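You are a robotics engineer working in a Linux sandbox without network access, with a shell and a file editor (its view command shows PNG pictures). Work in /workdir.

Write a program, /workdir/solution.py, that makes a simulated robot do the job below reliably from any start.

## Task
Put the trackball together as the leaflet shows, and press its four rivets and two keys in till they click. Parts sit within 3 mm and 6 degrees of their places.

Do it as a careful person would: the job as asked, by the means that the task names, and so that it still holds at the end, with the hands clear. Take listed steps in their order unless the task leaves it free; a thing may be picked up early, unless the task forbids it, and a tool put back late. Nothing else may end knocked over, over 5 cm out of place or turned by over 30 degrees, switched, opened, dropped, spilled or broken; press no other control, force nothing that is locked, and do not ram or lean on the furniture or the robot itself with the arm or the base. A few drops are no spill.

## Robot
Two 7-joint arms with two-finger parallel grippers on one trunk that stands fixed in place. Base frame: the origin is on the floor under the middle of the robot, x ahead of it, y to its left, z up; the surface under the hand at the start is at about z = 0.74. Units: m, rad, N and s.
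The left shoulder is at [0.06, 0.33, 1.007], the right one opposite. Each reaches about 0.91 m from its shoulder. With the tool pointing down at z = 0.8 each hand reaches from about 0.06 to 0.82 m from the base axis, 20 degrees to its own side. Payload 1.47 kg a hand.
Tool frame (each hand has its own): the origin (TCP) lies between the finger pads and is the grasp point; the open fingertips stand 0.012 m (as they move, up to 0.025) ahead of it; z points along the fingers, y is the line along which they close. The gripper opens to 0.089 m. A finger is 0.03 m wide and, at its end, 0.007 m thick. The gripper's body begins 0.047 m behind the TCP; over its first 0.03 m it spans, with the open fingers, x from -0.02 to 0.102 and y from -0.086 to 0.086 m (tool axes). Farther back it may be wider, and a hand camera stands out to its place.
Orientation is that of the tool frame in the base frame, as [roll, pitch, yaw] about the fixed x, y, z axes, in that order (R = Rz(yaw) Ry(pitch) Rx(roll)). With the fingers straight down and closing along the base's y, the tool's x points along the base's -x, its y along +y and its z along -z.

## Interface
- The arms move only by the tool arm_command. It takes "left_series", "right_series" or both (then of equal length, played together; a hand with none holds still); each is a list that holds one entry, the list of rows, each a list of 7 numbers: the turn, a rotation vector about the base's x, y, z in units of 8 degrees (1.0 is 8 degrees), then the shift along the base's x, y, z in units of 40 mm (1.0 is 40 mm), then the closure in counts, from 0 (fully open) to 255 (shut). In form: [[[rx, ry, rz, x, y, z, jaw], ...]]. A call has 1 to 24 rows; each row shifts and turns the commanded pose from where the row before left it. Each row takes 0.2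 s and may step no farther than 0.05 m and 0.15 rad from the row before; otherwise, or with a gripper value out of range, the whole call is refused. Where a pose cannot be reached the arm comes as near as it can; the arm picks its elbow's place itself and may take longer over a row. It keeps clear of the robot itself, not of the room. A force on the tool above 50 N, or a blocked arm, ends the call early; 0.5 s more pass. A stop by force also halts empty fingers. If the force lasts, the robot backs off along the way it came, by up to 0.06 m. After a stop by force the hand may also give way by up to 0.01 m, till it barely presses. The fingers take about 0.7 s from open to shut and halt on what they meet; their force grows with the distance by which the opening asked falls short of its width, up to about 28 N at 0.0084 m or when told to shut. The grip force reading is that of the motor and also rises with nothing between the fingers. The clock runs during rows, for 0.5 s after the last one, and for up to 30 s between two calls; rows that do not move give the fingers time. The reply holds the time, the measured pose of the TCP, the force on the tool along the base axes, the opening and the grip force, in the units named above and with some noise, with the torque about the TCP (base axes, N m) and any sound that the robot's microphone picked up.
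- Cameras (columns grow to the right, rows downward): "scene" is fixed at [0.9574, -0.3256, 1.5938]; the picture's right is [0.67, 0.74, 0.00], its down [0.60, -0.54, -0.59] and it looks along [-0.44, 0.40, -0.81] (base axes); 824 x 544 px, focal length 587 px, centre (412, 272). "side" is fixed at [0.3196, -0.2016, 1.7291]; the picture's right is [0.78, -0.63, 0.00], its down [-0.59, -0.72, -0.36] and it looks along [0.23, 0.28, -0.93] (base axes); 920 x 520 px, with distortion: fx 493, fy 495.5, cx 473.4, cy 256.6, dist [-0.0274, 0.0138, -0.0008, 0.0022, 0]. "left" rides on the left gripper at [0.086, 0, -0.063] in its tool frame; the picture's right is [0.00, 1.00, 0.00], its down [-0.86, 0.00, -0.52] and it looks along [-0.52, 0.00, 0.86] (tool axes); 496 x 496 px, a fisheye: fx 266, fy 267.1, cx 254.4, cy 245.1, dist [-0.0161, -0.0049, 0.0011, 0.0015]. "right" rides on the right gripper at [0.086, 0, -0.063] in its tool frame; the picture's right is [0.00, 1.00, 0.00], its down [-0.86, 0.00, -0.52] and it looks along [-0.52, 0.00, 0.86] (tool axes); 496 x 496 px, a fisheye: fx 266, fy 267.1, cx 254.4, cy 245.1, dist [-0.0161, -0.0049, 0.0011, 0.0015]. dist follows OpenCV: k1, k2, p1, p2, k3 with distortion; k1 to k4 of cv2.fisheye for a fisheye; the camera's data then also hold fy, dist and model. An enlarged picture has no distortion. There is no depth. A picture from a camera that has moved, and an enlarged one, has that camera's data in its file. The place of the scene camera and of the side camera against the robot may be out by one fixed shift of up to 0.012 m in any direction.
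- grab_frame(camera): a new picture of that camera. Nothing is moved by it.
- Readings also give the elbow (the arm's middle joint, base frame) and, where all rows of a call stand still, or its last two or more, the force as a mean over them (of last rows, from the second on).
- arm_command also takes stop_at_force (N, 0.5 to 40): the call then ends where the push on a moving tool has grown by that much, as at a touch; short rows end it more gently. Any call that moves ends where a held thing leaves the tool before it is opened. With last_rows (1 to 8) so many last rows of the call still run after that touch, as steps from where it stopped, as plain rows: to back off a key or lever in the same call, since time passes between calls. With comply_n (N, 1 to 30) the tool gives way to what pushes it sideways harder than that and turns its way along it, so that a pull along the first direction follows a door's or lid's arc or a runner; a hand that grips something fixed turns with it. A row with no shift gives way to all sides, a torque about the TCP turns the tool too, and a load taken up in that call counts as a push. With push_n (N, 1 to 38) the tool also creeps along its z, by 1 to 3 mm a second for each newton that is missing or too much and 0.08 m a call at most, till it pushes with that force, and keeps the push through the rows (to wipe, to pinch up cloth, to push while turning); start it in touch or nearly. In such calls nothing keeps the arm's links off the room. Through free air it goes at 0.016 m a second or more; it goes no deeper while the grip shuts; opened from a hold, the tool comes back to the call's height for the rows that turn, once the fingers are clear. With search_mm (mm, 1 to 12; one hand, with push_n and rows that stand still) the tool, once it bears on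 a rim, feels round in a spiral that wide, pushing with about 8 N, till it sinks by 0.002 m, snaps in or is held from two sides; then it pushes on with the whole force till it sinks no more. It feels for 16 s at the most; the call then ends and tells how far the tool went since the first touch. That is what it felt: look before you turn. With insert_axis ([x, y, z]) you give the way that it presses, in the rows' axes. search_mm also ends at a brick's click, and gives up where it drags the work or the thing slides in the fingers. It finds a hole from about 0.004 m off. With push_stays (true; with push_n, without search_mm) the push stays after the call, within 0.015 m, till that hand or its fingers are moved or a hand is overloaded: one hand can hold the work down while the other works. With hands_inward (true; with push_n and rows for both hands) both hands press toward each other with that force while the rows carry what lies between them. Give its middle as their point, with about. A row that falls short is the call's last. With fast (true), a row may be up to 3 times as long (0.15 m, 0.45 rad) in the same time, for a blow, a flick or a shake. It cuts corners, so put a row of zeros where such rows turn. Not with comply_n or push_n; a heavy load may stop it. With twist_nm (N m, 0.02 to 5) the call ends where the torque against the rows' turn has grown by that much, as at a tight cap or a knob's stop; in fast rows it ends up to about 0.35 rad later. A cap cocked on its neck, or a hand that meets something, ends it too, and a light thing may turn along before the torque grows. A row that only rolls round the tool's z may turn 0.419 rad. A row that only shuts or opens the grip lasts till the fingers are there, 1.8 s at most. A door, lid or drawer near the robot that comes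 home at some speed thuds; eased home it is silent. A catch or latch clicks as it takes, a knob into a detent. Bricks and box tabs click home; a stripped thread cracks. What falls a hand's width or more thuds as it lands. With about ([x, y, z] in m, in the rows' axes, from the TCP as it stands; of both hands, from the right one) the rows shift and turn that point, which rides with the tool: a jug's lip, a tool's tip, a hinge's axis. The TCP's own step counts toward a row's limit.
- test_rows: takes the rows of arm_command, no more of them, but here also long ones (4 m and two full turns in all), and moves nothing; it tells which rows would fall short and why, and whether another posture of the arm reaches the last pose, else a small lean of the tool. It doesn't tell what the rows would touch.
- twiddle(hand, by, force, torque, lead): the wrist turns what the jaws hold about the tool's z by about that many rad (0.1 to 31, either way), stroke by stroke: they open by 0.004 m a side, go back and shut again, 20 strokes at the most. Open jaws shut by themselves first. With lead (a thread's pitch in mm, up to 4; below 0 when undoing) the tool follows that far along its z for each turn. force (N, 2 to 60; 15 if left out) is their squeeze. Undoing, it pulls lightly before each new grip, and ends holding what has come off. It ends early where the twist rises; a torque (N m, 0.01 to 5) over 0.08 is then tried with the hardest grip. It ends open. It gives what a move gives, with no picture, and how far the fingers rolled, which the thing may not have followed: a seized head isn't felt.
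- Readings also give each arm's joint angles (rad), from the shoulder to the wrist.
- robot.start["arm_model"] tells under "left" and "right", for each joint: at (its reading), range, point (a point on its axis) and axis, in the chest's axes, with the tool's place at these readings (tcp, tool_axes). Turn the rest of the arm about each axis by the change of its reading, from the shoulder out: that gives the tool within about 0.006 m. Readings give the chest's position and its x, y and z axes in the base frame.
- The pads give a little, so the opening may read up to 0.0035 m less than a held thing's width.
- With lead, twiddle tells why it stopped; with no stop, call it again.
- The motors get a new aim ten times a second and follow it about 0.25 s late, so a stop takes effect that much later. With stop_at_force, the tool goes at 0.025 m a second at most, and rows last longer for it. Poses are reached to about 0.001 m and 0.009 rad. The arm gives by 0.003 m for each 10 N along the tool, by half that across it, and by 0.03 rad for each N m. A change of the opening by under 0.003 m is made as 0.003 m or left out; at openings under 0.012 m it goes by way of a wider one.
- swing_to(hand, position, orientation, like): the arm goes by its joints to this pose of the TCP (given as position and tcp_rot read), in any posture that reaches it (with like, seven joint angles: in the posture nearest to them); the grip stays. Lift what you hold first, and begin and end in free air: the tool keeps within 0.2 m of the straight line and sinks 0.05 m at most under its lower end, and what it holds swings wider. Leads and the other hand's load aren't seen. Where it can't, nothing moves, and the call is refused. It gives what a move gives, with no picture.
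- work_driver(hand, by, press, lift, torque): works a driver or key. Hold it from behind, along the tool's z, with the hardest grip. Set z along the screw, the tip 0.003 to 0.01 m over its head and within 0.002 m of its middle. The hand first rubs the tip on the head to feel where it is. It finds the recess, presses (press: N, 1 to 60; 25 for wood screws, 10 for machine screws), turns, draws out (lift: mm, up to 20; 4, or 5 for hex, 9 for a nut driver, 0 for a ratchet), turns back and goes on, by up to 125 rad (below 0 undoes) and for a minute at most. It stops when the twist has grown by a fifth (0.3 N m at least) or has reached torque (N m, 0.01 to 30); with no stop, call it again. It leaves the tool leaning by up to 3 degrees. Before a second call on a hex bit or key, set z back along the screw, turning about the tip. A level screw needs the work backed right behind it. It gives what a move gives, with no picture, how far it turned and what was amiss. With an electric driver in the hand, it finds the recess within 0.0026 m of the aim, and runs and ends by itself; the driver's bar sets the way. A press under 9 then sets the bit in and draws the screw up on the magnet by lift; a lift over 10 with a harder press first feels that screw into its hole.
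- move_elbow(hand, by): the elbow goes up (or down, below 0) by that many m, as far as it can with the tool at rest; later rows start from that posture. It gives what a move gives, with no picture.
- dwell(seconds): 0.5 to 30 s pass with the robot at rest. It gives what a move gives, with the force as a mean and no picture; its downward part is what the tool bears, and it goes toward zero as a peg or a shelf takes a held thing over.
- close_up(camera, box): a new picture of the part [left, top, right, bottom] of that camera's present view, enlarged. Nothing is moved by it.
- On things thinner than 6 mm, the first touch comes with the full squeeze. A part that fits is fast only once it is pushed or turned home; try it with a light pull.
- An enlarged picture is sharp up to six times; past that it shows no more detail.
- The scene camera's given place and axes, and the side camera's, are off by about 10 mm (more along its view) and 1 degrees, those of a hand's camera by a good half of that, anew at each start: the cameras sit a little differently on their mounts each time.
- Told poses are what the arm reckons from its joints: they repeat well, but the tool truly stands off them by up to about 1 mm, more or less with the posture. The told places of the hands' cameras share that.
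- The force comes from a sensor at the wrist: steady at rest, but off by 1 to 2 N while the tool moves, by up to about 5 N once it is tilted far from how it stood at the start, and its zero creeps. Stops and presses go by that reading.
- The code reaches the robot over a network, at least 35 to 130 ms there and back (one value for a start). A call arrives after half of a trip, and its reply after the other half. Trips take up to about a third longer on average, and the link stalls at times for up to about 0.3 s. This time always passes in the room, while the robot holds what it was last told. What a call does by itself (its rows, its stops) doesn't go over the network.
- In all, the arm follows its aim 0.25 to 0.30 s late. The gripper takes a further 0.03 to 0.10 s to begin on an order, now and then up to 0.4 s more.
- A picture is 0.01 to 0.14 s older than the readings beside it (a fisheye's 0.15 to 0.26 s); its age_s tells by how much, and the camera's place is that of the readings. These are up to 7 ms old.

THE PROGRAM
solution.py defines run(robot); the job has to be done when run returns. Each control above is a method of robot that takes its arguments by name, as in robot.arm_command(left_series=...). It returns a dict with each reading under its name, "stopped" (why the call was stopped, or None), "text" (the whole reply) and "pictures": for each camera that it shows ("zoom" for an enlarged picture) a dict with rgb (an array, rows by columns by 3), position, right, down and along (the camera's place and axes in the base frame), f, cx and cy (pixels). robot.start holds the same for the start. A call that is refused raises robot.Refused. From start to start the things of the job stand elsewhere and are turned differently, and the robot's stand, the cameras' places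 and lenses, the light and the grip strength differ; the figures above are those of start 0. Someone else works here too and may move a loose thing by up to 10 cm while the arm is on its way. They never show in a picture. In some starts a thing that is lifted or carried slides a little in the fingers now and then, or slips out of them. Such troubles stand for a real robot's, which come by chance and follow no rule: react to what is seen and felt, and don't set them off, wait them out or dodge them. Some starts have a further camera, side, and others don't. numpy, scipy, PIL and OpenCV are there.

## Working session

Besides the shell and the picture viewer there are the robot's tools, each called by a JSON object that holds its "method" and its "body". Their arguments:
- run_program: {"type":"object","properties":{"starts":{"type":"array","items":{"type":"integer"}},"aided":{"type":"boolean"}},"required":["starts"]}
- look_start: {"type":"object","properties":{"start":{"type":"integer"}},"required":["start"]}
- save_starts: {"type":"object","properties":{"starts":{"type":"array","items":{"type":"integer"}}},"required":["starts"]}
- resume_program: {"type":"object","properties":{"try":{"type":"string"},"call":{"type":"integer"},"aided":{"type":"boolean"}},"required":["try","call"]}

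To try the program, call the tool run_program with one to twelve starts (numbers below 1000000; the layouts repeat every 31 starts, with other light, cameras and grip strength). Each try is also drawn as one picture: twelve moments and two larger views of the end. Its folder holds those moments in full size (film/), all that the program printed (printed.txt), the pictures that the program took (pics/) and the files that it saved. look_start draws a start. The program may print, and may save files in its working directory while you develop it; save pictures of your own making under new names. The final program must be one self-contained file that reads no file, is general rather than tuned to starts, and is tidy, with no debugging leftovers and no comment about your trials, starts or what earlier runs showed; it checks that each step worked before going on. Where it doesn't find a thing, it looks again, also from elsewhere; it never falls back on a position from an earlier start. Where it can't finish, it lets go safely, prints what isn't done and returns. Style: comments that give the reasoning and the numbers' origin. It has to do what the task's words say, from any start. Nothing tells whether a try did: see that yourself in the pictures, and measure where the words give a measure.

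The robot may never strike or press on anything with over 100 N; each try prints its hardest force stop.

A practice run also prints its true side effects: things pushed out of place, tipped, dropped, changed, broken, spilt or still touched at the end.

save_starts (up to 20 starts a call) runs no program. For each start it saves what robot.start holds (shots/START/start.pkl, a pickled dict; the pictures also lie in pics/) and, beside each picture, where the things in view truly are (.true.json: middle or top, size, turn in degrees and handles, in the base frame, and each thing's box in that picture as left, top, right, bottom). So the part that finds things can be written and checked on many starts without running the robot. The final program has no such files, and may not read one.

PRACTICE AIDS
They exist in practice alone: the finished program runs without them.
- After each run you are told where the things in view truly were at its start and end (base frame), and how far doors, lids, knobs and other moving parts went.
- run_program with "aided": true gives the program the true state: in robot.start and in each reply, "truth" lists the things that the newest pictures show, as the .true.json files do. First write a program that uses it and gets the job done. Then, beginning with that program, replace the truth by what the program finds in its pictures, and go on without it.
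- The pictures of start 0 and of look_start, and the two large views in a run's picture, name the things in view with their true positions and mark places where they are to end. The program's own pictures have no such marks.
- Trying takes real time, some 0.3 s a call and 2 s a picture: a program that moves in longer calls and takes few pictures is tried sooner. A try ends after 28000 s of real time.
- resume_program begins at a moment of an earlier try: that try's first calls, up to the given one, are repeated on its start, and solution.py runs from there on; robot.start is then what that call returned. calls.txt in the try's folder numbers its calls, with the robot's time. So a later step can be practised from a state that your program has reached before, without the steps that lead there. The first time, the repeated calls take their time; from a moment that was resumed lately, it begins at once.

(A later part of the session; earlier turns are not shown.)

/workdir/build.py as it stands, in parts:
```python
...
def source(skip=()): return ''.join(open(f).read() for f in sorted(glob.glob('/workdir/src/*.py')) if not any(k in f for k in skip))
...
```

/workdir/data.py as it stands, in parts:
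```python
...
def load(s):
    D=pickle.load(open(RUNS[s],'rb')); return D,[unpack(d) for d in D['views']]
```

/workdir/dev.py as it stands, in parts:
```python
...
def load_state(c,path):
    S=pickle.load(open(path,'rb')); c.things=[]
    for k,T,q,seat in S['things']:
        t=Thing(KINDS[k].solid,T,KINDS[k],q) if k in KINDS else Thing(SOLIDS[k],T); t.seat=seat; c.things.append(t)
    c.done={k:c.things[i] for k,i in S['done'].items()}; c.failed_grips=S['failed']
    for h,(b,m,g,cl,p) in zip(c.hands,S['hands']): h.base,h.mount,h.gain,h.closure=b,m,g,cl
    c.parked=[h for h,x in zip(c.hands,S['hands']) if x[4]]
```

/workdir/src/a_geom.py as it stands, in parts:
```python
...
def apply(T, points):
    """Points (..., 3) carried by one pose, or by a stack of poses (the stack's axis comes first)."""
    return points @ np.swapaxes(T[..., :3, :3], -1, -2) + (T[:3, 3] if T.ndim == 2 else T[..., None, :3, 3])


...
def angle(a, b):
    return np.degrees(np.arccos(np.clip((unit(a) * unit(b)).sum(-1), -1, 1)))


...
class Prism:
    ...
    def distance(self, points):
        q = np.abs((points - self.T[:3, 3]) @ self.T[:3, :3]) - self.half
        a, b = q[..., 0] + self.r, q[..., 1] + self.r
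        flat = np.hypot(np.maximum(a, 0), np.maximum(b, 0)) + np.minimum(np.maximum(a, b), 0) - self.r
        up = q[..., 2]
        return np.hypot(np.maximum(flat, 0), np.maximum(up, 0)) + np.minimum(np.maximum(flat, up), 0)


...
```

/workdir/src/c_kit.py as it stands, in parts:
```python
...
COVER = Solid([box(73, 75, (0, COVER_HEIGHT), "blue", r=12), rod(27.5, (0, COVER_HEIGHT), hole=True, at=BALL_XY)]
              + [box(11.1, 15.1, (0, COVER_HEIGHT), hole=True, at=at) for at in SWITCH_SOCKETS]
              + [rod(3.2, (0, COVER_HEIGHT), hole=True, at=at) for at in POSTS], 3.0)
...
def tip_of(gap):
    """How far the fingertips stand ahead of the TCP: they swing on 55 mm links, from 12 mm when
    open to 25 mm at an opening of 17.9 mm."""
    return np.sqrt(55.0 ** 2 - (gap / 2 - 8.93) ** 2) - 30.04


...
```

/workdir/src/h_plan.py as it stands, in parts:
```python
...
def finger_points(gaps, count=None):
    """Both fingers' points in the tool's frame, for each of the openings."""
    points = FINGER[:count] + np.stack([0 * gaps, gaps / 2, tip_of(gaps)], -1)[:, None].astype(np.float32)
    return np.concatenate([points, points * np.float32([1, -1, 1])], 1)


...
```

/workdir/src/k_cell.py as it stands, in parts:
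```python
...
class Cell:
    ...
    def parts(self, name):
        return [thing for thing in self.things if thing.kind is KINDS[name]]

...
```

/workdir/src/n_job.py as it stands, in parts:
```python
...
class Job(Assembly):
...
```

```bash
cd /workdir && cat src/m_work.py src/n_job.py dev.py r3.py mk.py build.py show.sh
```

```text
# ----------------------------------------------------------------------------------------------
# The work: taking a part, laying it down another way, putting it in, checking it and pressing it home.
# ----------------------------------------------------------------------------------------------

HOVER = 38.0                                      # over its seat, every part clears all that is in the housing
GUARD_N, TOUCH_N = 6.0, 4.0                       # well above the 1 to 2 N by which a moving tool's reading errs
PROUD = {"rivet": [0, 2.5, 5], "key": [0, 2.5, 5]}
FINE = (2.5, 2, 1.5, 1, 0.7, 0.5)


class Assembly(Cell):
    def lower(self, hand, T):
        """Down to T: quickly while the fingertips are over the tallest thing, the ball, then feeling its way."""
        over = raised(T, 115 if hand.load else 80)
        if T[2, 3] < over[2, 3] < hand.tool[2, 3]:
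            hand.move(over)
        if hand.move(T, speed=25, stop_at_force=GUARD_N)["stopped"]:
            raise Trouble("the hand met something on its way down")

    def take(self, part, hold):
        """Looks at the part from close by, and picks it up if it still lies there."""
        hand, back = hold.hand, hold.tool @ shift(z=-BACK_OFF)
        self.fly(hand, raised(back), hold.posture)
        hand.set_opening(hold.width + OPEN_TO_TAKE)
        self.lower(hand, back)
        hand.settle()
        view, screens = hand.look(apply(part.T, part.solid.hull), 1.0), screens_of(self.others(part))
        T = fit(part.solid, part.T, [view], FINE[:5], screens, (part.T, firmness(0.5, 1.5)))
        off = norm(apply(T, part.solid.hull) - apply(part.T, part.solid.hull), axis=1).max()
        if off > 3 or match(part.solid, T, [view], screens) < 0.7 * part.quality:
            self.things.remove(part)
            raise Trouble(f"the {part.kind.name} is not where it was")
        self.lower(hand, T @ inv(part.T) @ hold.tool)
        hand.set_opening(0)
        hand.load, hand.grip, hand.width = part, inv(T @ inv(part.T) @ hold.pose) @ hand.tool, hold.width
        self.check_load(hand)
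        hand.move(shift(z=20) @ hand.tool, speed=50)
        hand.move(raised(hand.tool))
        self.check_load(hand)

    def check_load(self, hand, roughly=False):
        """The opening may read 3.5 mm under the width of what is held."""
        if hand.gap < 1.2 or not (roughly or hand.width - 4 < hand.gap < hand.width + 3):
            raise Trouble(f"the {hand.load.kind.name} is not rightly in the fingers")

    def measure_grip(self, hand, view):
        """Finds the part between the pads. These square it up, but it may have slid or swivelled on them."""
        solid, tool = hand.load.solid, hand.tool
        expected, axes = tool @ inv(hand.grip), np.kron(np.eye(2), tool[:3, :3])
        aside = unit(np.cross(tool[:3, 1], expected[:3, 3] - view.eye))
        results = []
        for slide, swivel in itertools.product((0, -3, 3, -6, 6, -9, 9), (0, -12, 12)):
            pivot = tool @ shift(z=tip_of(hand.gap) - 4)
            T = pose(slide * aside) @ pivot @ turn(Y, swivel) @ inv(pivot) @ expected
            T = fit(solid, T, [view], FINE, (), (T, axes @ firmness(0.7 + abs(slide) / 3, (0.5, 5, 0.5)) @ axes.T))
            results.append((match(solid, T, [view], ()) - 0.004 * abs(slide) - 0.002 * abs(swivel), T))
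        quality, T = max(results, key=lambda result: result[0])
        if quality < PLAUSIBLE:
            raise Trouble(f"the {hand.load.kind.name} cannot be made out in the fingers")
        hand.grip = inv(T) @ tool

    def register(self, view, base, screens):
        """The shift that brings the housing or cover to where this view shows it. It cancels what the
        arm and its camera are off by in this posture."""
        prior = firmness(0.7, 0.05) if base.solid is HOUSING else firmness((1.5, 1.5, 0.5), (0.1, 0.1, 0.5))
        return fit(base.solid, base.T, [view], FINE, screens, (base.T, prior)) @ inv(base.T)

    def base_for(self, part):
        """What the part goes into, and the things that stand on that."""
        base = self.parts("cover")[0] if part.kind.name in ("rivet", "key") else self.things[0]
        return base, solids(thing for thing in self.others(part) if thing.seat is not None and thing.T[2, 3] > base.T[2, 3] + 20)

    def let_go(self, hand, away):
        """Opens the jaws just enough, and draws back by the step `away`."""
        hand.load.T = hand.tool @ inv(hand.grip)
        hand.set_opening(max(hand.width, hand.gap) + OPEN_TO_LEAVE)
        hand.load = None
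        hand.move(pose(away) @ hand.tool, speed=40)

    def lay_down(self, hold):
        """Lets the part go once it, or a finger, touches down."""
        hand, part = hold.hand, hold.hand.load
        self.fly(hand, raised(hold.tool), hold.posture)
        self.check_load(hand, roughly=True)
        self.lower(hand, shift(z=20) @ hold.tool)
        hand.move(shift(z=-0.7) @ hold.tool, speed=15, stop_at_force=TOUCH_N)
        self.let_go(hand, -30 * hand.tool[:3, 2])
        part.T = hold.pose

    def put_in(self, hold, seat):
        """Sets the held part into its seat and lets it go; returns the height over the seat at which it did."""
        hand, part = hold.hand, hold.hand.load
        base, screens = self.base_for(part)
        for _ in range(3):
            self.fly(hand, raised(hold.tool), hold.posture)
            self.check_load(hand)
            self.lower(hand, shift(z=HOVER + seat[2, 3] - hold.pose[2, 3]) @ hold.tool)
            hand.settle()
            view = hand.look(np.vstack([apply(hand.tool @ inv(hand.grip), part.solid.hull), square(seat[:3, 3], 30)]), 1.0)
            self.measure_grip(hand, view)
            if hold.room.clearance(np.array([hold.pose @ hand.grip]), np.array([hand.width + OPEN_TO_LEAVE]))[0] > 0.3:
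                break
            grips = Grips([(hand.grip, hand.width, 0)])
            holds = choose(grips, seat_site([hand], hold.room, grips, part.kind, seat))
            if not holds:
                raise Trouble(f"the {part.kind.name} sits so in the fingers that it cannot be put in")
            hold = holds[0]
        frame = self.register(view, base, screens + [(part.solid, hand.tool @ inv(hand.grip))])
        target = frame @ hold.pose @ hand.grip
        hand.move(shift(z=hand.tool[2, 3] - target[2, 3] - 4) @ target, speed=25)
        hand.move(target, speed=15, stop_at_force=TOUCH_N)
        if hand.tool[2, 3] > target[2, 3] + 1.5:
            # It bears on the rim of its seat, whose play is no more than the arm's steps of half a millimetre.
            hand.play([[0] * 6 + [hand.closure]] * 2, push_n=8, search_mm=3, insert_axis=(-hand.base[2, :3]).tolist())
        self.check_load(hand)
        self.let_go(hand, 20 * Z)
        return (inv(frame) @ part.T)[2, 3] - seat[2, 3]

    def inspect(self, hand, part, seat):
        """Looks at a part that has just been let go, and finds its pose if it is near its seat."""
        base, screens = self.base_for(part)
        hand.move(shift(z=20) @ hand.tool @ shift(z=-25), speed=80)
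        hand.settle()
        view = hand.look(np.vstack([apply(seat, part.solid.hull), square(seat[:3, 3], 30)]), 1.0)
        view.T = inv(self.register(view, base, screens + [(part.solid, seat)])) @ view.T
        screens = screens + solids([base]) * (part.solid is not COVER)
        fits = [fit(part.solid, T, [view], (4, 3) + FINE, screens, (T, firmness(0.7, 4)))
                for T in (shift(z=proud) @ seat for proud in PROUD.get(part.kind.name, [0]))]
        quality, part.T = max(((match(part.solid, T, [view], screens), T) for T in fits), key=lambda result: result[0])
        return quality

    def press(self, part, seat):
        """Presses a rivet or key straight down with the shut fingertips."""
        top = pose(apply(part.T, part.solid.hull[:, 2].max() * Z))
        grips = Grips([(turn(Y, 180 + pitch) @ shift(15 * np.sign(pitch), 0, -tip_of(0.0)), 0.0, abs(pitch) / 10)
                       for pitch in range(-40, 41, 10)])
        down = pose(apply(seat, part.solid.hull[:, 2].max() * Z))
        holds = choose(grips, Site(self.hands, Room(self.others(part), top[:3, 3]), grips, down @ np.array(SPINS), False))
        if not holds:
            raise Trouble(f"the {part.kind.name} cannot be reached to press it")
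        hand, tool = holds[0].hand, top @ inv(down) @ holds[0].tool
        self.fly(hand, raised(tool), holds[0].posture)
        hand.set_opening(0)
        self.lower(hand, shift(z=5) @ tool)
        for force in (3, 5, 5, 5, 5, 5, 5):
            hand.move(shift(z=-12) @ hand.tool, speed=5, stop_at_force=force)
            print('press', (hand.tool @ inv(holds[0].tool))[:3, 3], hand.readings[hand.side + "_ft_force"])
        hand.move(shift(z=25) @ hand.tool, speed=40)


# ----------------------------------------------------------------------------------------------
# The job: the leaflet's steps in their order, each checked, and tried again if it did not work.
# ----------------------------------------------------------------------------------------------

TRIES = 9                                         # for one step, before the job is given up


def off_seat(part, seat):
    """How far the part is from its seat: sideways and upward (mm), and in degrees."""
    step = part.T[:3, 3] - seat[:3, 3]
    if len(part.kind.twins) <= 2:
        return norm(step[:2]), step[2], min(np.degrees(norm(gap_between(part.T @ twin, seat)[3:])) for twin in part.kind.twins)
    axis = 2 if part.solid is RIVET else 0
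    return norm(step[:2]), step[2], angle((part.T @ part.kind.twins)[:, :3, axis], seat[:3, axis]).min()


def sits(part, seat):
    """Whether the part is in its seat by well under the 3 mm and 6 degrees that are allowed. A rivet or
    key that is yet to be pressed stands proud, and may lean in its hole."""
    aside, up, turned = off_seat(part, seat)
    if part.kind.name in PROUD:
        return aside < 2.5 and -2 < up < max(PROUD[part.kind.name]) + 2 and turned < 12
    return aside < 2.2 and abs(up) < 1.8 and (turned < 4.5 or part.solid is BALL)


class Job(Assembly):
    def __init__(self, robot):
        super().__init__(robot)
        self.done, self.failed_grips, self.last_pick = {}, [], None

    def seat(self, step):
        """Rivets and keys go into the cover as it lies, within its play on the posts."""
        name, seat = STEPS[step]
        if name not in PROUD:
            return seat
        cover = self.parts("cover")[0].T
        return shift(*cover[:2, 3]) @ turn(Z, np.degrees(np.arctan2(cover[1, 0], cover[0, 0]))) @ seat

    def grips_for(self, name):
        """The kind's grips, those like one that has failed made dearer."""
        grips = copy.copy(grips_of(name))
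        for failed in [T for kind, T in self.failed_grips if kind == name]:
            grips.cost = grips.cost + 1.5 * np.exp(-norm((grips.T - failed)[:, :3] * (1, 1, 1, 0.1), axis=(1, 2)))
        return grips

    def source(self, part, grips):
        return Site(self.hands, Room(self.others(part), part.middle), grips, part.T @ part.kind.twins, True)

    def pick(self, part, hold):
        self.last_pick = (part, hold)
        self.take(part, hold)

    def do_step(self, step):
        """One move toward the step: it puts a part in, or lays it down better, or clears a neighbour away."""
        name, seat = STEPS[step][0], self.seat(step)
        loose = [part for part in self.parts(name) if part.seat is None]
        if not loose:
            self.last_pick = None
            raise Trouble(f"no {name} is to be seen")
        part = next((part for part in loose if sits(part, seat)), None)
        if part is None:
            grips, plans = self.grips_for(name), []
            for part in loose:
                if not plans or norm(part.middle[:2]) < 130 or norm(plans[-1][0].middle[:2]) < 130:
                    goal = seat_site(self.hands, Room(self.others(part), seat[:3, 3]), grips, part.kind, seat)
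                source = self.source(part, grips)
                plans.append((part, source, goal, choose(grips, source, goal)))
            direct = [(part, holds) for part, _, _, holds in plans if holds]
            if not direct:
                return self.rearrange(plans, grips)
            # A part that lies in the housing or on the cover is in the way of the others.
            part, (here, there) = min(direct, key=lambda plan: plan[1][0].cost + plan[1][1].cost - 20 * (np.abs(plan[0].middle[:2]).max() < 75))
            self.pick(part, here)
            height = self.put_in(there, seat)
            quality = self.inspect(there.hand, part, seat)
            if height > there.pose[2, 3] - seat[2, 3] + 2 or quality < SURE or not sits(part, seat):
                self.things.remove(part)
                raise Trouble(f"the {name} does not seem to sit in its place")
        if name in PROUD:
            self.press(part, seat)
        if name != "cover":
            part.T = seat
        part.seat, self.done[step] = seat, part

    def rearrange(self, plans, grips):
        for part, source, goal, _ in plans:
            holds = plan_rest(self.hands, grips, part, self.others(part), source, goal)
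            if holds:
                self.pick(part, holds[0])
                return self.lay_down(holds[1])
        stuck = plans[0][0]
        neighbours = [(norm(thing.middle - stuck.middle) - thing.kind.size, k) for k, thing in enumerate(self.things)
                      if thing.kind and thing.seat is None and thing is not stuck]
        for part in [self.things[k] for distance, k in sorted(neighbours) if distance < 90]:
            grips = self.grips_for(part.kind.name)
            holds = plan_rest(self.hands, grips, part, self.others(part), self.source(part, grips), None)
            if holds:
                self.pick(part, holds[0])
                return self.lay_down(holds[1])
        self.last_pick = None
        raise Trouble(f"the {stuck.kind.name} cannot be gripped where it lies")

    def free_hands(self):
        """Puts what a hand still holds back where it was taken from. Returns where to look for it."""
        hand = min(self.hands, key=lambda hand: hand.tool[2, 3] - 1000 * bool(hand.load))
        part = hand.load
        if part:
            hold = self.last_pick[1]
            self.things.remove(part)
            try:
                if hand.gap > 1.2 and norm(hand.tool[:3, 3] - hold.tool[:3, 3]) > 5:
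                    self.lay_down(hold)
            except Trouble as trouble:
                print(trouble)
            if hand.load:
                self.let_go(hand, 20 * Z)
        return apply(hand.tool, 20 * Z)

    def assemble(self):
        tries = [0] * len(STEPS)
        while len(self.done) < len(STEPS):
            step = min(set(range(len(STEPS))) - set(self.done))
            tries[step] += 1
            if tries[step] > TRIES:
                return
            try:
                self.do_step(step)
            except Trouble as trouble:
                print(f"step {step + 1}: {trouble}")
                if self.last_pick:
                    self.failed_grips.append((self.last_pick[0].kind.name, self.last_pick[1].grip))
                self.look_round(self.free_hands())
# development helpers, appended to the sources
import pickle,time
np.set_printoptions(precision=2,suppress=True,linewidth=170)
def pack(v): return dict(rgb=v.rgb,T=v.T,told=v.told,f=v.f,cx=v.middle[0]+.5,cy=v.middle[1]+.5,gain=v.gain,screens=[(2*abs(s.prisms[0].T[1,3])-7,T) for s,T in v.screens[:1]])
def unpack(d):
    v=View(d,d['T'],d['gain'],[(finger_solid(round(g*2)/2),T) for g,T in d['screens']]); v.told=d['told']; return v
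def overlay(v,items,size=None,crop=None):
    im=(255*(v.rgb/255.)**.75).astype('u1'); k=1; o=np.zeros(2)
    if crop is not None:
        u=v.project(crop[0]); r=crop[1]*v.f/norm(crop[0]-v.eye); k=size/(2*r); o=u-r
        im=cv2.warpAffine(im,np.array([[k,0,-o[0]*k],[0,k,-o[1]*k]]),(size,size),flags=cv2.INTER_CUBIC)
    elif size: k=size/im.shape[1]; o=np.full(2,-.5+.5/k); im=cv2.resize(im,None,fx=k,fy=k,interpolation=cv2.INTER_AREA)
    for j,(s,T) in enumerate(items):
        P=apply(T,s.outline(apply(inv(T),v.eye))[0])
        for u in (v.project(P)-o)*k:
            if abs(u).max()<5000: cv2.circle(im,tuple(np.round(u*16).astype(int)),11,[(255,0,255),(0,255,255),(255,60,0)][j%3],-1,cv2.LINE_AA,4)
    return im
def sheet(ims,out,cols):
    ims=list(ims)
    while len(ims)%cols: ims.append(ims[0]*0)
    cv2.imwrite(out,np.vstack([np.hstack(ims[i:i+cols]) for i in range(0,len(ims),cols)])[...,::-1])
def resumed(robot,run):
    D=pickle.load(open(f'/workdir/runs/{run}/log.pkl','rb')); now=dict(robot.start)
    class Rb:
        start=D['start']
        def __getattr__(s,k): return getattr(robot,k)
    c=Job(Rb()); c.hands[0].readings.update({k:v for k,v in now.items() if k!='pictures'})
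    for h,(b,m) in zip(c.hands,D['cal']): h.base,h.mount=b,m
    c.views=[unpack(d) for d in D['views']]
    for v in c.views: balance(v)
    c.things=[Thing(solid,np.eye(4)) for solid in (HOUSING,BOARD,FIXTURES)]+find_furnishings(c.views)
    c.hands[0].gain,c.hands[1].gain=c.views[0].gain,c.views[-1].gain
    return c

IMS=[]
def trace(save=True):
    """wraps the sources with prints and pictures"""
    global fit,match
    play,look,fit0,match0=Hand.play,Hand.look,fit,match
    def play2(h,rows,**o):
        r=play(h,rows,**o); snd=[l for l in r['text'].split('\n') if not l.startswith(('left','right','chest','time_s','stopped'))]
        if r['stopped'] or snd or 'search_mm' in o: print(f"    [{r['time_s']}] {h.side[0]}",o,(r['stopped'] or '')[:75].replace('stopped in ',''),snd,'tip',apply(h.tool,tip_of(h.gap)*Z),'gap',round(h.gap,1))
        return r
    Hand.play=play2
    def wrap(name,after):
        f=getattr(Assembly,name)
        def g(c,*a,**k):
            pre=a[0].grip.copy() if name=='measure_grip' else None
            try: r=f(c,*a,**k)
            except Trouble as e: r=e
            after(c,r,pre,*a)
            if isinstance(r,Trouble): raise r
            return r
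        setattr(Assembly,name,g)
    def shot(v,items):
        im=overlay(v,items,300); im=cv2.copyMakeBorder(im[:300],0,max(300-len(im),0),0,0,0); cv2.putText(im,str(len(IMS)),(3,18),0,.6,(0,255,0),2); IMS.append(im)
        sheet(IMS[(len(IMS)-1)//20*20:],f'steps{(len(IMS)-1)//20}.png',5); return len(IMS)-1
    def look2(h,*a):
        h.last=look(h,*a); return h.last
    Hand.look=look2
    def grip_after(c,r,pre,h,v):
        P=h.tool@inv(h.grip); print('  held',gap_between(inv(pre),inv(h.grip))*[1,1,1,57,57,57],round(match(h.load.solid,P,[v],()),2),'pic',shot(v,[(h.load.solid,P)]))
    wrap('measure_grip',grip_after)
    wrap('register',lambda c,r,pre,v,base,scr: print('  frame',gap_between(base.T,r@base.T)*[1,1,1,57,57,57]))
    wrap('take',lambda c,r,pre,part,hold: print('  took',hold.hand.side,round(hold.width,1),'gap',round(hold.hand.gap,1),'lean',round(angle(hold.tool[:3,2],-Z)),'pic',shot(hold.hand.last,[(part.solid,part.T)]),r or ''))
    wrap('inspect',lambda c,r,pre,h,part,seat,*a: print("  inspect",round(r,2),np.array(off_seat(part,seat)),'pic',shot(h.last,[(part.solid,part.T)])))
    d0=Job.do_step
    def do_step(c,step):
        print('== step',step,STEPS[step][0],'t',c.hands[0].readings['time_s'],'call',CALLS[0],'cpu',round(time.process_time()),flush=True)
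        save_state(c); return d0(c,step)
    Job.do_step=do_step
    call0=Hand.call
    def call(h,*a,**k):
        CALLS[0]+=1; return call0(h,*a,**k)
    Hand.call=call
    wrap('put_in',lambda c,r,pre,hold,seat: print('  let go at',r,'planned',round(hold.pose[2,3]-seat[2,3],1),'lean',round(angle(hold.tool[:3,2],-Z))))
    wrap('lay_down',lambda c,r,pre,hold: print('  laid down',hold.pose[:3,3],r or ''))
    ts=Job.take_stock
    def take_stock(c,views,centre,half):
        before=list(c.things); ts(c,views,centre,half)
        print('  stock: gone',[t.kind.name for t in before if t not in c.things],'new',[(t.kind.name,t.middle.round().tolist(),round(float(t.quality),2),int(angle(t.T[:3,2],Z))) for t in c.things if t not in before],flush=True)
        if len(before)>6: pickle.dump([pack(v) for v in views],open(f'views{CALLS[0]}.pkl','wb'))
    Job.take_stock=take_stock
CALLS=[0]
SOLIDS=[HOUSING,BOARD,FIXTURES,TRAY,LEAFLET]
def save_state(c):
    pickle.dump(dict(things=[(t.kind.name if t.kind else SOLIDS.index(t.solid),t.T,t.quality,t.seat) for t in c.things],done={k:c.things.index(t) for k,t in c.done.items()},
        hands=[(h.base,h.mount,h.gain,h.closure,h in c.parked) for h in c.hands],failed=c.failed_grips),open(f'state{CALLS[0]}.pkl','wb'))
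def load_state(c,path):
    S=pickle.load(open(path,'rb')); c.things=[]
    for k,T,q,seat in S['things']:
        t=Thing(KINDS[k].solid,T,KINDS[k],q) if k in KINDS else Thing(SOLIDS[k],T); t.seat=seat; c.things.append(t)
    c.done={k:c.things[i] for k,i in S['done'].items()}; c.failed_grips=S['failed']
    for h,(b,m,g,cl,p) in zip(c.hands,S['hands']): h.base,h.mount,h.gain,h.closure=b,m,g,cl
    c.parked=[h for h,x in zip(c.hands,S['hands']) if x[4]]
def run(robot):
    c=resumed(robot,'016_start1'); s=1; trace(); c.parked=list(c.hands); CALLS[0]=73
    c.things+=[Thing(KINDS[k].solid,KINDS[k].squared(T),KINDS[k],.65) for k,T in pickle.load(open(f'/workdir/v/found{s}.pkl','rb'))]
    c.assemble()
    for h in c.hands: c.park(h)
# python3 mk.py extra.py  -> solution.py = sources + dev helpers + extra
import sys,build
open('/workdir/solution.py','w').write(build.source()+'\n'+open('/workdir/dev.py').read()+'\n'+open(sys.argv[1]).read())
import glob,sys
def source(skip=()): return ''.join(open(f).read() for f in sorted(glob.glob('/workdir/src/*.py')) if not any(k in f for k in skip))
if __name__=='__main__': open('/workdir/solution.py','w').write(source())
#!/bin/bash
# compact view of a run's prints
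grep -v "^  frame" runs/$1/printed.txt | sed "s/the force on the tool changed by as much as w/FORCE/; s/(left hand): //; s/(right hand): //; s/'insert_axis': \[[^]]*\]//; s/'stop_at_force'/F/; s/  */ /g; s/\(\.[0-9][0-9]\)[0-9]*/\1/g" | cut -c1-${2:-170}
```

```bash
cd /workdir && ./show.sh 022_start1 200 | sed -n 1,220p
```

```text
== step 0 encoder t 61.4 call 73 cpu 1
 took left 41.1 gap 41.3 lean 7 pic 0 
 held [-1.09 -0.44 -0.37 -0.35 0.01 -0.04] 0.88 pic 1
 let go at 0.18 planned 0.0 lean 15
 inspect 0.88 [0.52 0.1 0.01] pic 2
== step 1 encoder t 99.0 call 97 cpu 3
 took left 41.1 gap 41.3 lean 16 pic 3 
 held [-0.25 0.47 -0.23 0.42 -0.21 0.35] 0.82 pic 4
 let go at 1.06 planned 1.2 lean 0
 inspect 0.88 [ 0.34 -0.09 0.06] pic 5
== step 2 idler t 135.6 call 121 cpu 4
 took right 34.2 gap 34.0 lean 15 pic 6 
 held [ 0.62 0.82 -0.18 -0.16 -0.06 0.1 ] 0.81 pic 7
 let go at 0.42 planned 1.2 lean 15
 inspect 0.83 [ 0.49 -0.29 0.06] pic 8
== step 3 sensor t 176.5 call 146 cpu 6
 took right 22.0 gap 22.0 lean 15 pic 9 
 held [-0.77 -0.53 -0.08 0.26 -0.55 0.04] 0.74 pic 10
 [205.7] r {F: 4.0} row 12 the force on the tool changed by as much as [] tip [ 65.45 -26.2 32.98] gap 22.0
 [213.0] r {'push_n': 8, 'search_mm': 3, } row 2 it sank and bears again, or is held from two ['the right tool went since the first touch: [-0.00, -0.00, 0.00]'] tip [ 64.34 -26.4 27.56] gap 22.0
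 let go at -0.29 planned 0.0 lean 15
 inspect 0.87 [ 0.41 -0.18 1.34] pic 11
== step 4 sensor t 217.8 call 170 cpu 9
 took left 22.0 gap 22.0 lean 15 pic 12 
 held [-0.34 1.42 -0.25 -0.37 0.9 0.26] 0.82 pic 13
 [256.1] l {F: 4.0} row 12 the force on the tool changed by as much as [] tip [-16.42 47.92 33.06] gap 22.0
 [266.6] l {'push_n': 8, 'search_mm': 3, } row 2 it sank and bears again, or is held from two ['the left tool went since the first touch: [-0.00, 0.00, 0.00]'] tip [-16.88 47.93 27.35] gap 22.0
 let go at 0.26 planned 0.0 lean 15
 inspect 0.78 [ 1.13 -1.02 7.18] pic 14
step 5: the sensor does not seem to sit in its place
 stock: gone ['rivet', 'rivet'] new [('sensor', [-16.0, 42.0, 23.0], 0.64, 0)]
 stock: gone [] new [('rivet', [-18.0, -113.0, 7.0], 0.71, 88), ('rivet', [-40.0, -169.0, 7.0], 0.68, 88)]
== step 4 sensor t 344.8 call 277 cpu 23
== step 5 switch t 344.8 call 277 cpu 23
 took left 12 gap 12.0 lean 1 pic 15 
 held [-0.66 0.85 -0.14 0. -0.83 0.02] 0.68 pic 16
 [383.3] l {F: 4.0} row 11 the force on the tool changed by as much as [] tip [-51.99 -23.76 36.28] gap 12.0
 [390.4] l {'push_n': 8, 'search_mm': 3, } row 2 it sank and bears again, or is held from two ['the left tool went since the first touch: [-0.00, 0.00, -0.00]'] tip [-52.42 -24.29 30.18] gap 12.0
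 let go at 1.23 planned 0.0 lean 0
 inspect 0.88 [0.32 0.31 1.87] pic 17
== step 6 switch t 395.1 call 302 cpu 26
 took left 12 gap 12.0 lean 15 pic 18 
 held [-6.02 -1.12 -6.24 -0.03 7.55 0.01] 0.61 pic 19
 held [ 2.03 0.25 9.72 -0.03 -5.1 0.09] 0.54 pic 20
 let go at 3.75 planned 2.0 lean 15
 inspect 0.87 [0.67 0.43 2.16] pic 21
== step 7 ball t 437.5 call 331 cpu 27
 took right 57.0 gap 56.8 lean 0 pic 22 
 held [ 0.9 0.33 0.18 0. 0. -0. ] 0.84 pic 23
 let go at 0.21 planned 0.0 lean 0
 inspect 0.94 [0.31 0.24 0. ] pic 24
== step 8 cover t 475.6 call 355 cpu 30
 [491.1] r {F: 6.0} row 10 the force on the tool changed by as much as [] tip [ 18.86 -326.49 36.87] gap 36.7
 took right 29.8 gap 36.7 lean 30 pic 25 the hand met something on its way down
step 9: the hand met something on its way down
 stock: gone ['rivet', 'rivet'] new []
 stock: gone ['rivet'] new [('rivet', [-110.0, -134.0, 7.0], 0.71, 89), ('rivet', [-40.0, -169.0, 7.0], 0.69, 89), ('rivet', [-18.0, -113.0, 7.0], 0.67, 88)]
== step 8 cover t 566.5 call 444 cpu 44
 [582.3] r {F: 6.0} row 10 the force on the tool changed by as much as [] tip [ 21.92 -323.21 37.18] gap 36.7
 took right 29.8 gap 36.7 lean 20 pic 26 the hand met something on its way down
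step 9: the hand met something on its way down
 stock: gone ['key', 'rivet', 'rivet'] new []
 stock: gone [] new [('rivet', [-18.0, -113.0, 7.0], 0.71, 88), ('rivet', [-40.0, -169.0, 7.0], 0.7, 88), ('key', [44.0, -136.0, 10.0], 0.57, 1)]
== step 8 cover t 670.7 call 533 cpu 67
 took right 29.8 gap 0.0 lean 20 pic 27 the cover is not rightly in the fingers
step 9: the cover is not rightly in the fingers
 stock: gone ['rivet', 'rivet'] new [('cover', [53.0, -316.0, 15.0], 0.76, 5)]
 stock: gone ['cover'] new [('cover', [54.0, -316.0, 16.0], 0.75, 5), ('rivet', [-18.0, -113.0, 7.0], 0.69, 87), ('rivet', [-40.0, -169.0, 7.0], 0.68, 88)]
== step 8 cover t 768.5 call 626 cpu 81
 [787.6] r {F: 6.0} row 11 the force on the tool changed by as much as [] tip [ -2.51 -362.58 32.78] gap 36.7
 took right 29.8 gap 36.7 lean 18 pic 28 the hand met something on its way down
step 9: the hand met something on its way down
 stock: gone ['cover', 'rivet', 'rivet'] new [('cover', [53.0, -316.0, 15.0], 0.76, 5), ('rivet', [-40.0, -328.0, 4.0], 0.43, 151)]
 stock: gone ['cover', 'rivet'] new [('cover', [54.0, -316.0, 16.0], 0.75, 5), ('rivet', [-18.0, -113.0, 7.0], 0.7, 87), ('rivet', [-40.0, -169.0, 7.0], 0.69, 89)]
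== step 8 cover t 863.7 call 714 cpu 96
 [881.3] r {F: 6.0} row 11 the force on the tool changed by as much as [] tip [ 29.95 -335.68 34.73] gap 36.7
 took right 29.8 gap 36.7 lean 23 pic 29 the hand met something on its way down
step 9: the hand met something on its way down
 stock: gone ['key', 'cover', 'rivet', 'rivet'] new []
 stock: gone [] new [('cover', [54.0, -316.0, 16.0], 0.75, 5), ('rivet', [-18.0, -113.0, 7.0], 0.7, 87), ('rivet', [-40.0, -169.0, 7.0], 0.69, 88), ('key', [44.0, -136.0, 10.0], 0.57, 1)]
== step 8 cover t 960.3 call 802 cpu 116
 [978.6] r {F: 6.0} row 10 the force on the tool changed by as much as [] tip [ 26.55 -337.87 33.88] gap 36.7
 took right 29.8 gap 36.7 lean 33 pic 30 the hand met something on its way down
step 9: the hand met something on its way down
 stock: gone ['rivet', 'rivet', 'key'] new []
 stock: gone [] new [('rivet', [-18.0, -113.0, 7.0], 0.7, 87), ('rivet', [-40.0, -169.0, 7.0], 0.68, 88), ('key', [44.0, -136.0, 11.0], 0.57, 1)]
== step 8 cover t 1064.4 call 891 cpu 137
 took right 29.8 gap 28.8 lean 18 pic 31 
 held [ 0.33 -0.39 -0.39 0.16 -0.07 0. ] 0.8 pic 32
 [1096.6] r {F: 4.0} row 11 the force on the tool changed by as much as [] tip [-70.19 0.44 61.24] gap 28.8
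 let go at 0.84 planned 0.0 lean 20
 inspect 0.89 [0.34 0.15 0.05] pic 33
== step 9 rivet t 1101.2 call 918 cpu 139
 took right 14 gap 14.0 lean 60 pic 34 
 held [ 1.37 0.21 1.54 -0.12 2.24 0.03] 0.84 pic 35
 [1141.2] r {F: 4.0} row 10 the force on the tool changed by as much as [] tip [-67.21 -67.55 65.78] gap 13.5
 [1148.9] r {'push_n': 8, 'search_mm': 3, } row 2 it sank and bears again, or is held from two ['the right tool went since the first touch: [0.00, 0.00, 0.00]'] tip [-66.45 -66.38 61.27] gap 13.5
 let go at 0.88 planned 3.0 lean 10
 inspect 0.76 [0.71 0.51 0.23] pic 36
 [1168.9] r {F: 3} row 4 the force on the tool changed by as much as [] tip [-60.89 -63.4 67.56] gap 0.0
press [ 0.34 -0.02 3.21] [-0.1, -0.3, 0.6]
 [1170.5] r {F: 5} row 5 the force on the tool changed by as much as [] tip [-60.69 -63.3 67.56] gap 0.0
press [0.54 0.08 3.21] [-0.2, -0.3, 0.9]
 [1172.1] r {F: 5} row 5 the force on the tool changed by as much as [] tip [-60.69 -63.3 67.56] gap 0.0
press [0.54 0.08 3.21] [-0.1, -0.4, 0.8]
 [1173.7] r {F: 5} row 5 the force on the tool changed by as much as [] tip [-60.69 -63.2 67.56] gap 0.0
press [0.54 0.18 3.21] [-0.1, -0.4, 0.9]
 [1175.2] r {F: 5} row 4 the force on the tool changed by as much as [] tip [-60.69 -63.2 67.56] gap 0.0
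press [0.54 0.18 3.21] [-0.2, -0.3, 0.9]
 [1176.8] r {F: 5} row 5 the force on the tool changed by as much as [] tip [-60.69 -63.2 67.56] gap 0.0
press [0.54 0.18 3.21] [-0.1, -0.2, 1.0]
 [1178.4] r {F: 5} row 5 the force on the tool changed by as much as [] tip [-60.69 -63.2 67.56] gap 0.0
press [0.54 0.18 3.21] [-0.2, -0.3, 0.8]
== step 10 rivet t 1179.8 call 959 cpu 145
 took right 14 gap 13.5 lean 1 pic 37 
 [1224.1] r {F: 4.0} row 7 the force on the tool changed by as much as [] tip [-157.46 -72.84 3.82] gap 13.5
 laid down [-146.24 -61.24 6.94] 
== step 10 rivet t 1226.6 call 977 cpu 159
 took left 14 gap 13.5 lean 0 pic 38 
 laid down [-146.24 43.76 6.94] 
== step 10 rivet t 1274.4 call 995 cpu 173
step 11: the rivet cannot be gripped where it lies
 stock: gone [] new []
== step 10 rivet t 1309.7 call 1009 cpu 187
step 11: the rivet cannot be gripped where it lies
 stock: gone ['key', 'rivet'] new [('rivet', [-145.0, 43.0, 7.0], 0.68, 87)]
 stock: gone [] new [('key', [-116.0, -272.0, 10.0], 0.61, 0)]
== step 10 rivet t 1399.3 call 1089 cpu 220
 took left 14 gap 13.5 lean 67 pic 39 
 held [-1.77 -0.46 -0.89 0. -0.51 -0. ] 0.89 pic 40
 let go at 4.39 planned 5.0 lean 20
 inspect 0.87 [0.76 1.4 0.83] pic 41
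 [1462.8] l {F: 3} row 9 FORCE [] tip [-61.45 63.22 66.06] gap 0.0
press [0.12 0.4 1.82] [-0.2, -1.0, 1.1]
 [1464.5] l {F: 5} row 6 FORCE [] tip [-61.45 63.52 66.06] gap 0.0
press [0.11 0.7 1.82] [-0.3, -0.6, 1.3]
 [1466.1] l {F: 5} row 5 FORCE [] tip [-61.35 63.32 66.06] gap 0.0
press [0.22 0.5 1.82] [0.0, -0.7, 1.3]
 [1467.9] l {F: 5} row 6 FORCE [] tip [-61.45 63.42 66.06] gap 0.0
press [0.11 0.6 1.82] [-0.2, -0.7, 1.4]
 [1469.6] l {F: 5} row 6 FORCE [] tip [-61.35 63.32 66.06] gap 0.0
press [0.22 0.5 1.82] [0.0, -0.6, 1.4]
 [1471.4] l {F: 5} row 6 FORCE [] tip [-61.45 63.42 66.06] gap 0.0
press [0.11 0.6 1.82] [-0.3, -0.5, 1.4]
 [1473.2] l {F: 5} row 6 FORCE [] tip [-61.35 63.32 66.06] gap 0.0
press [0.22 0.5 1.82] [-0.5, -0.6, 1.3]
== step 11 rivet t 1474.6 call 1128 cpu 225
step 12: the rivet cannot be gripped where it lies
 stock: gone [] new []
== step 11 rivet t 1507.4 call 1143 cpu 235
step 12: the rivet cannot be gripped where it lies
 stock: gone [] new []
== step 11 rivet t 1536.5 call 1156 cpu 243
step 12: the rivet cannot be gripped where it lies
 stock: gone [] new []
== step 11 rivet t 1565.9 call 1169 cpu 252
step 12: the rivet cannot be gripped where it lies
 stock: gone [] new []
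== step 11 rivet t 1597.0 call 1184 cpu 259
step 12: the rivet cannot be gripped where it lies
 stock: gone [] new []
== step 11 rivet t 1629.0 call 1198 cpu 268
step 12: the rivet cannot be gripped where it lies
 stock: gone [] new []
== step 11 rivet t 1661.0 call 1213 cpu 276
step 12: the rivet cannot be gripped where it lies
 stock: gone [] new []
== step 11 rivet t 1692.3 call 1227 cpu 286
step 12: the rivet cannot be gripped where it lies
 stock: gone [] new []
== step 11 rivet t 1725.0 call 1242 cpu 294
step 12: the rivet cannot be gripped where it lies
 stock: gone [] new []
```

View /workdir/runs/022_start1/steps1.png

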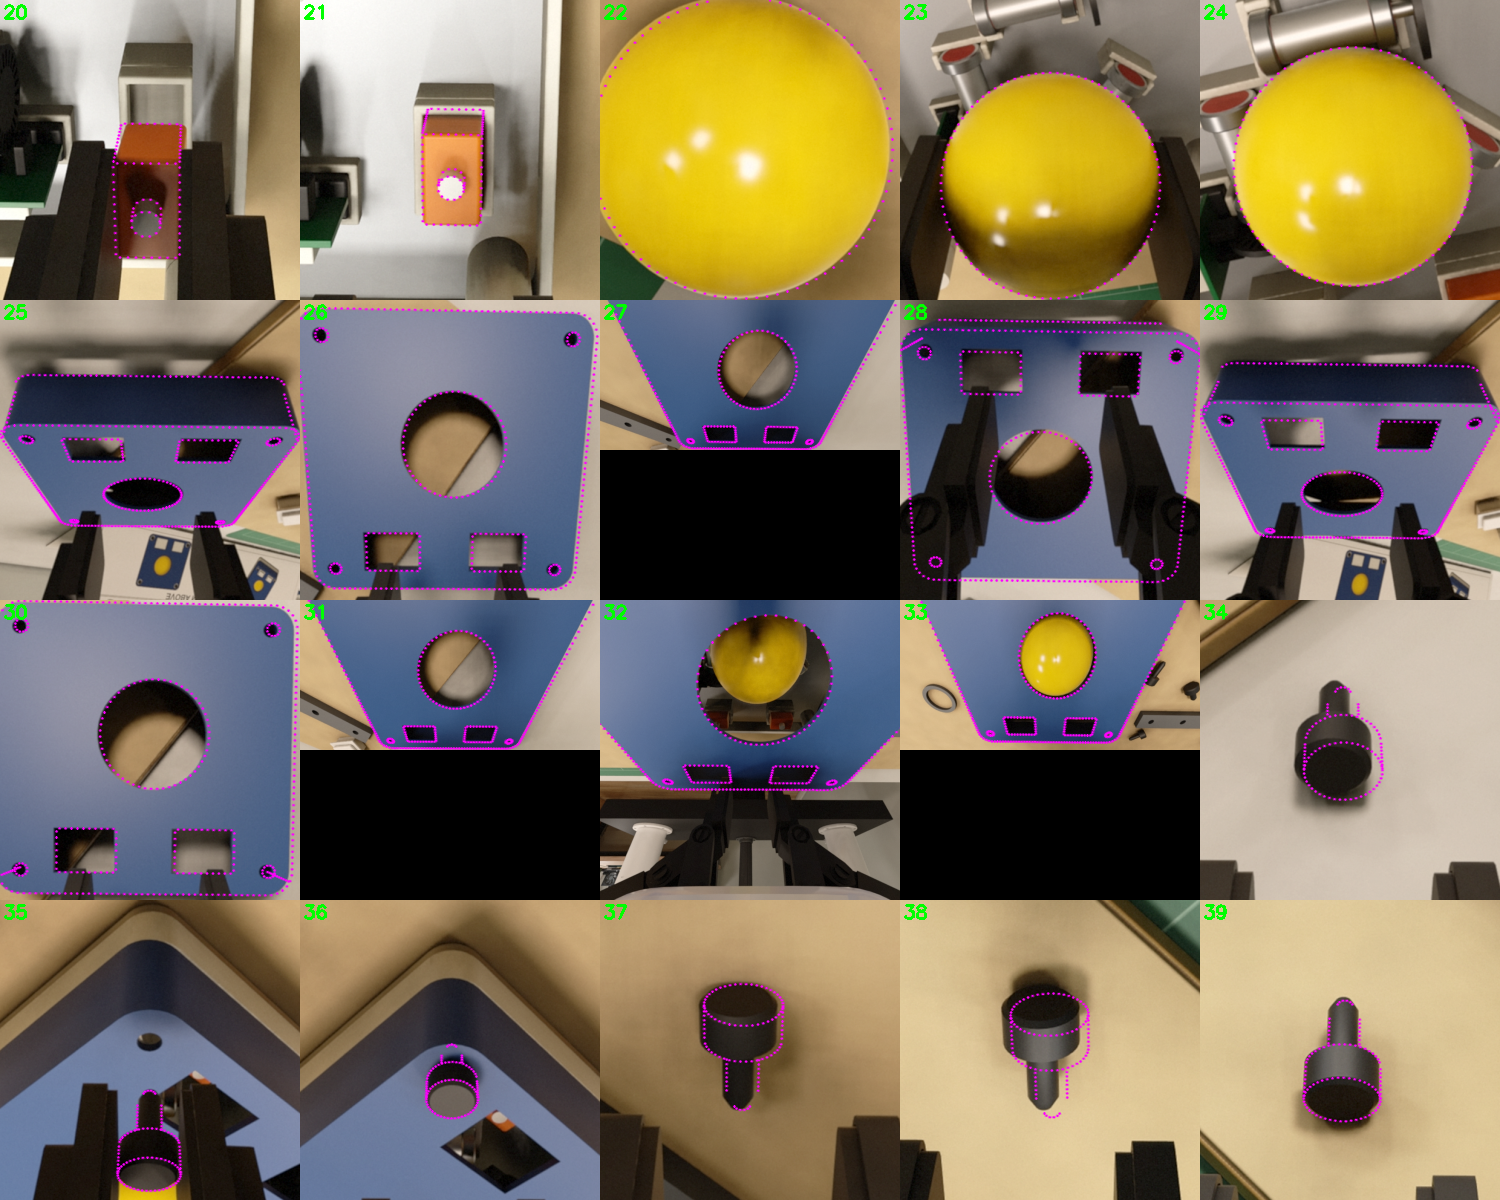

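```bash
cd /workdir && grep -A22 -E "^(== )?(start )?1\b" summ.txt | head -40; ls runs/022_start1 | head -60; sed -n 355,372p runs/022_start1/calls.txt | cut -c1-260; cat truth.py
```

```text
== start 1 ['scene', 'right', 'left', 'side'] [0.3567, 0.1619, 1.091] [0.4278, -0.1771, 1.0775] 16
    click key [0.504, -0.282, 0.76] [0.036, 0.028, 0.02] 141.0 0 [0.75, 0.77] 
    click key [0.664, -0.146, 0.76] [0.036, 0.028, 0.02] -121.0 0 [0.75, 0.77] 
    click switch [0.551, 0.299, 0.76] [0.02, 0.012, 0.02] -150.0 0 [0.75, 0.77] 
    click switch [0.722, -0.007, 0.76] [0.02, 0.012, 0.02] -18.0 0 [0.75, 0.77] 
    encoder roller [0.475, 0.231, 0.76] [0.041, 0.026, 0.026] 77.0 7 [0.745, 0.776] 
    encoder roller [0.773, 0.248, 0.75] [0.041, 0.026, 0.026] 98.0 7 [0.735, 0.766] 
    idler roller [0.557, 0.091, 0.758] [0.034, 0.016, 0.016] -6.0 0 [0.75, 0.766] 
    optical sensor [0.733, 0.032, 0.766] [0.022, 0.014, 0.032] 12.0 0 [0.75, 0.782] 
    optical sensor [0.738, -0.046, 0.766] [0.022, 0.014, 0.032] -91.0 0 [0.75, 0.782] 
    push rivet [0.509, -0.144, 0.757] [0.014, 0.014, 0.023] 113.0 90 [0.75, 0.764] 
    push rivet [0.521, -0.359, 0.745] [0.014, 0.014, 0.023] 81.0 73 [0.734, 0.757] 
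    push rivet [0.58, -0.177, 0.757] [0.014, 0.014, 0.023] -120.0 90 [0.75, 0.764] 
    push rivet [0.602, -0.124, 0.757] [0.014, 0.014, 0.023] -11.0 90 [0.75, 0.764] 
    trackball cover [0.667, -0.317, 0.766] [0.15, 0.146, 0.033] -56.0 0 [0.75, 0.783] 
    trackball housing [0.62, -0.01, 0.777] [0.15, 0.146, 0.054] -90.0 0 [0.75, 0.804] 
    yellow ball [0.499, -0.075, 0.779] [0.057, 0.057, 0.057] -82.0 0 [0.75, 0.807] 
== start 2 ['scene', 'right', 'left', 'side'] [0.3799, 0.0948, 1.0959] [0.3781, -0.2665, 1.0723] 15
    click key [0.529, -0.154, 0.76] [0.036, 0.028, 0.02] -177.0 0 [0.75, 0.77] 
    click key [0.535, -0.25, 0.76] [0.036, 0.028, 0.02] -90.0 0 [0.75, 0.77] 
    click switch [0.506, -0.079, 0.76] [0.02, 0.012, 0.02] 173.0 0 [0.75, 0.77] 
    click switch [0.628, 0.249, 0.76] [0.02, 0.012, 0.02] -36.0 0 [0.75, 0.77] 
    encoder roller [0.556, 0.131, 0.76] [0.041, 0.026, 0.026] -137.0 7 [0.745, 0.776] 
calls.txt
film
film.png
pics
printed.txt
solution.py
state1009.pkl
state1089.pkl
state1128.pkl
state1143.pkl
state1156.pkl
state1169.pkl
state1184.pkl
state1198.pkl
state121.pkl
state1213.pkl
state1227.pkl
state1242.pkl
state146.pkl
state170.pkl
state277.pkl
state302.pkl
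state331.pkl
state355.pkl
state444.pkl
state533.pkl
state626.pkl
state714.pkl
state73.pkl
state802.pkl
state891.pkl
state918.pkl
state959.pkl
state97.pkl
state977.pkl
state995.pkl
steps0.png
steps1.png
steps2.png
views1009.pkl
views1022.pkl
views1089.pkl
views1143.pkl
views1156.pkl
views1169.pkl
views1184.pkl
views1198.pkl
views1213.pkl
views1227.pkl
views1242.pkl
views1256.pkl
views210.pkl
views277.pkl
views376.pkl
views444.pkl
views465.pkl
views533.pkl
views558.pkl
views626.pkl
views646.pkl
355 475.7 s close_up
356 477.6 s arm_command
357 480.4 s swing_to
358 481.5 s arm_command
359 484.9 s arm_command
360 486.1 s dwell
361 486.2 s close_up
362 488.1 s arm_command
363 491.1 s arm_command
364 493.5 s arm_command
365 495.0 s swing_to
366 496.4 s dwell
367 496.6 s close_up
368 499.2 s swing_to
369 500.6 s dwell
370 500.7 s close_up
371 503.2 s swing_to
372 504.6 s dwell
import json,glob,pickle,numpy as np
def things(s):
    th={}
    for f in glob.glob(f'/workdir/shots/{s}/pics/*.true.json'):
        for t in json.load(open(f))['things']: th[(t['name'],tuple(t['centre']))]=t
    return list(th.values())
def housing_of(s):
    for t in things(s%31):
        if 'housing' in t['name']: return np.array(t['centre'][:2])*1000
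        if 'board' in t['name']: return np.array(t['centre'][:2])*1000+[25,0]
    return np.array({2:(670,-10),7:(670,-60),27:(720,40)}[s%31],float)
```

```bash
cd /workdir && cat > lib.py <<'E'
import build,pickle,sys,time
exec(build.source()+open('/workdir/dev.py').read())
class FakeRobot:
    class Refused(Exception): pass
    def __init__(s,n): s.start=pickle.load(open(f'/workdir/shots/{n}/start.pkl','rb'))
def job_at(path,n=1):
    c=Job(FakeRobot(n)); load_state(c,path); return c
E
cat > t11.py <<'E'
from lib import *
c=job_at('runs/022_start1/state918.pkl')
tips=[(18.86,-326.49,36.87),(21.92,-323.21,37.18),None,(-2.51,-362.58,32.78),(29.95,-335.68,34.73),(26.55,-337.87,33.88)]
fg=[T for k,T in c.failed_grips if k=='cover']
for n,G,tip in zip((355,444,533,626,714,802),fg,tips):
    cc=job_at(f'runs/022_start1/state{n}.pkl'); P=cc.parts('cover')[0].T
    pts=apply(G,finger_points(np.array([36.7]))[0])
    d=COVER.distance(pts)
    print(n,'cover',P[:3,3],'tilt',angle(P[:3,2],Z).round(1),'pitch',angle(G[:3,2],-Z).round(),'low',pts[pts[:,2].argmin()],'clear',d.min().round(2),'planned tip',apply(P@G,tip_of(36.7)*Z),'stop',tip)
E
python3 t11.py
```

```text
355 cover [  47.07 -307.21    0.43] tilt 0.0 pitch 30.0 low [-46.63  18.35  25.42] clear -1.94 planned tip [  19.27 -326.18   33.33] stop (18.86, -326.49, 36.87)
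444 cover [  47.07 -307.21    0.43] tilt 0.0 pitch 20.0 low [-44.02  18.35  27.46] clear -2.81 planned tip [  22.34 -324.08   33.  ] stop (21.92, -323.21, 37.18)
533 cover [  47.07 -307.21    0.43] tilt 0.0 pitch 20.0 low [-57.98 -18.35  27.46] clear -2.81 planned tip [ -12.48 -347.85   32.98] stop None
626 cover [  53.65 -314.51   -0.51] tilt 5.3 pitch 20.0 low [-57.98  18.35  27.46] clear -2.81 planned tip [  -2.39 -362.06   28.76] stop (-2.51, -362.58, 32.78)
714 cover [  53.72 -314.49   -0.41] tilt 5.4 pitch 20.0 low [-44.02  18.35  27.46] clear -2.81 planned tip [  30.77 -335.99   30.7 ] stop (29.95, -335.68, 34.73)
802 cover [  53.67 -314.37   -0.45] tilt 5.4 pitch 30.0 low [-46.63  18.35  25.42] clear -1.94 planned tip [  27.81 -338.21   30.82] stop (26.55, -337.87, 33.88)
```

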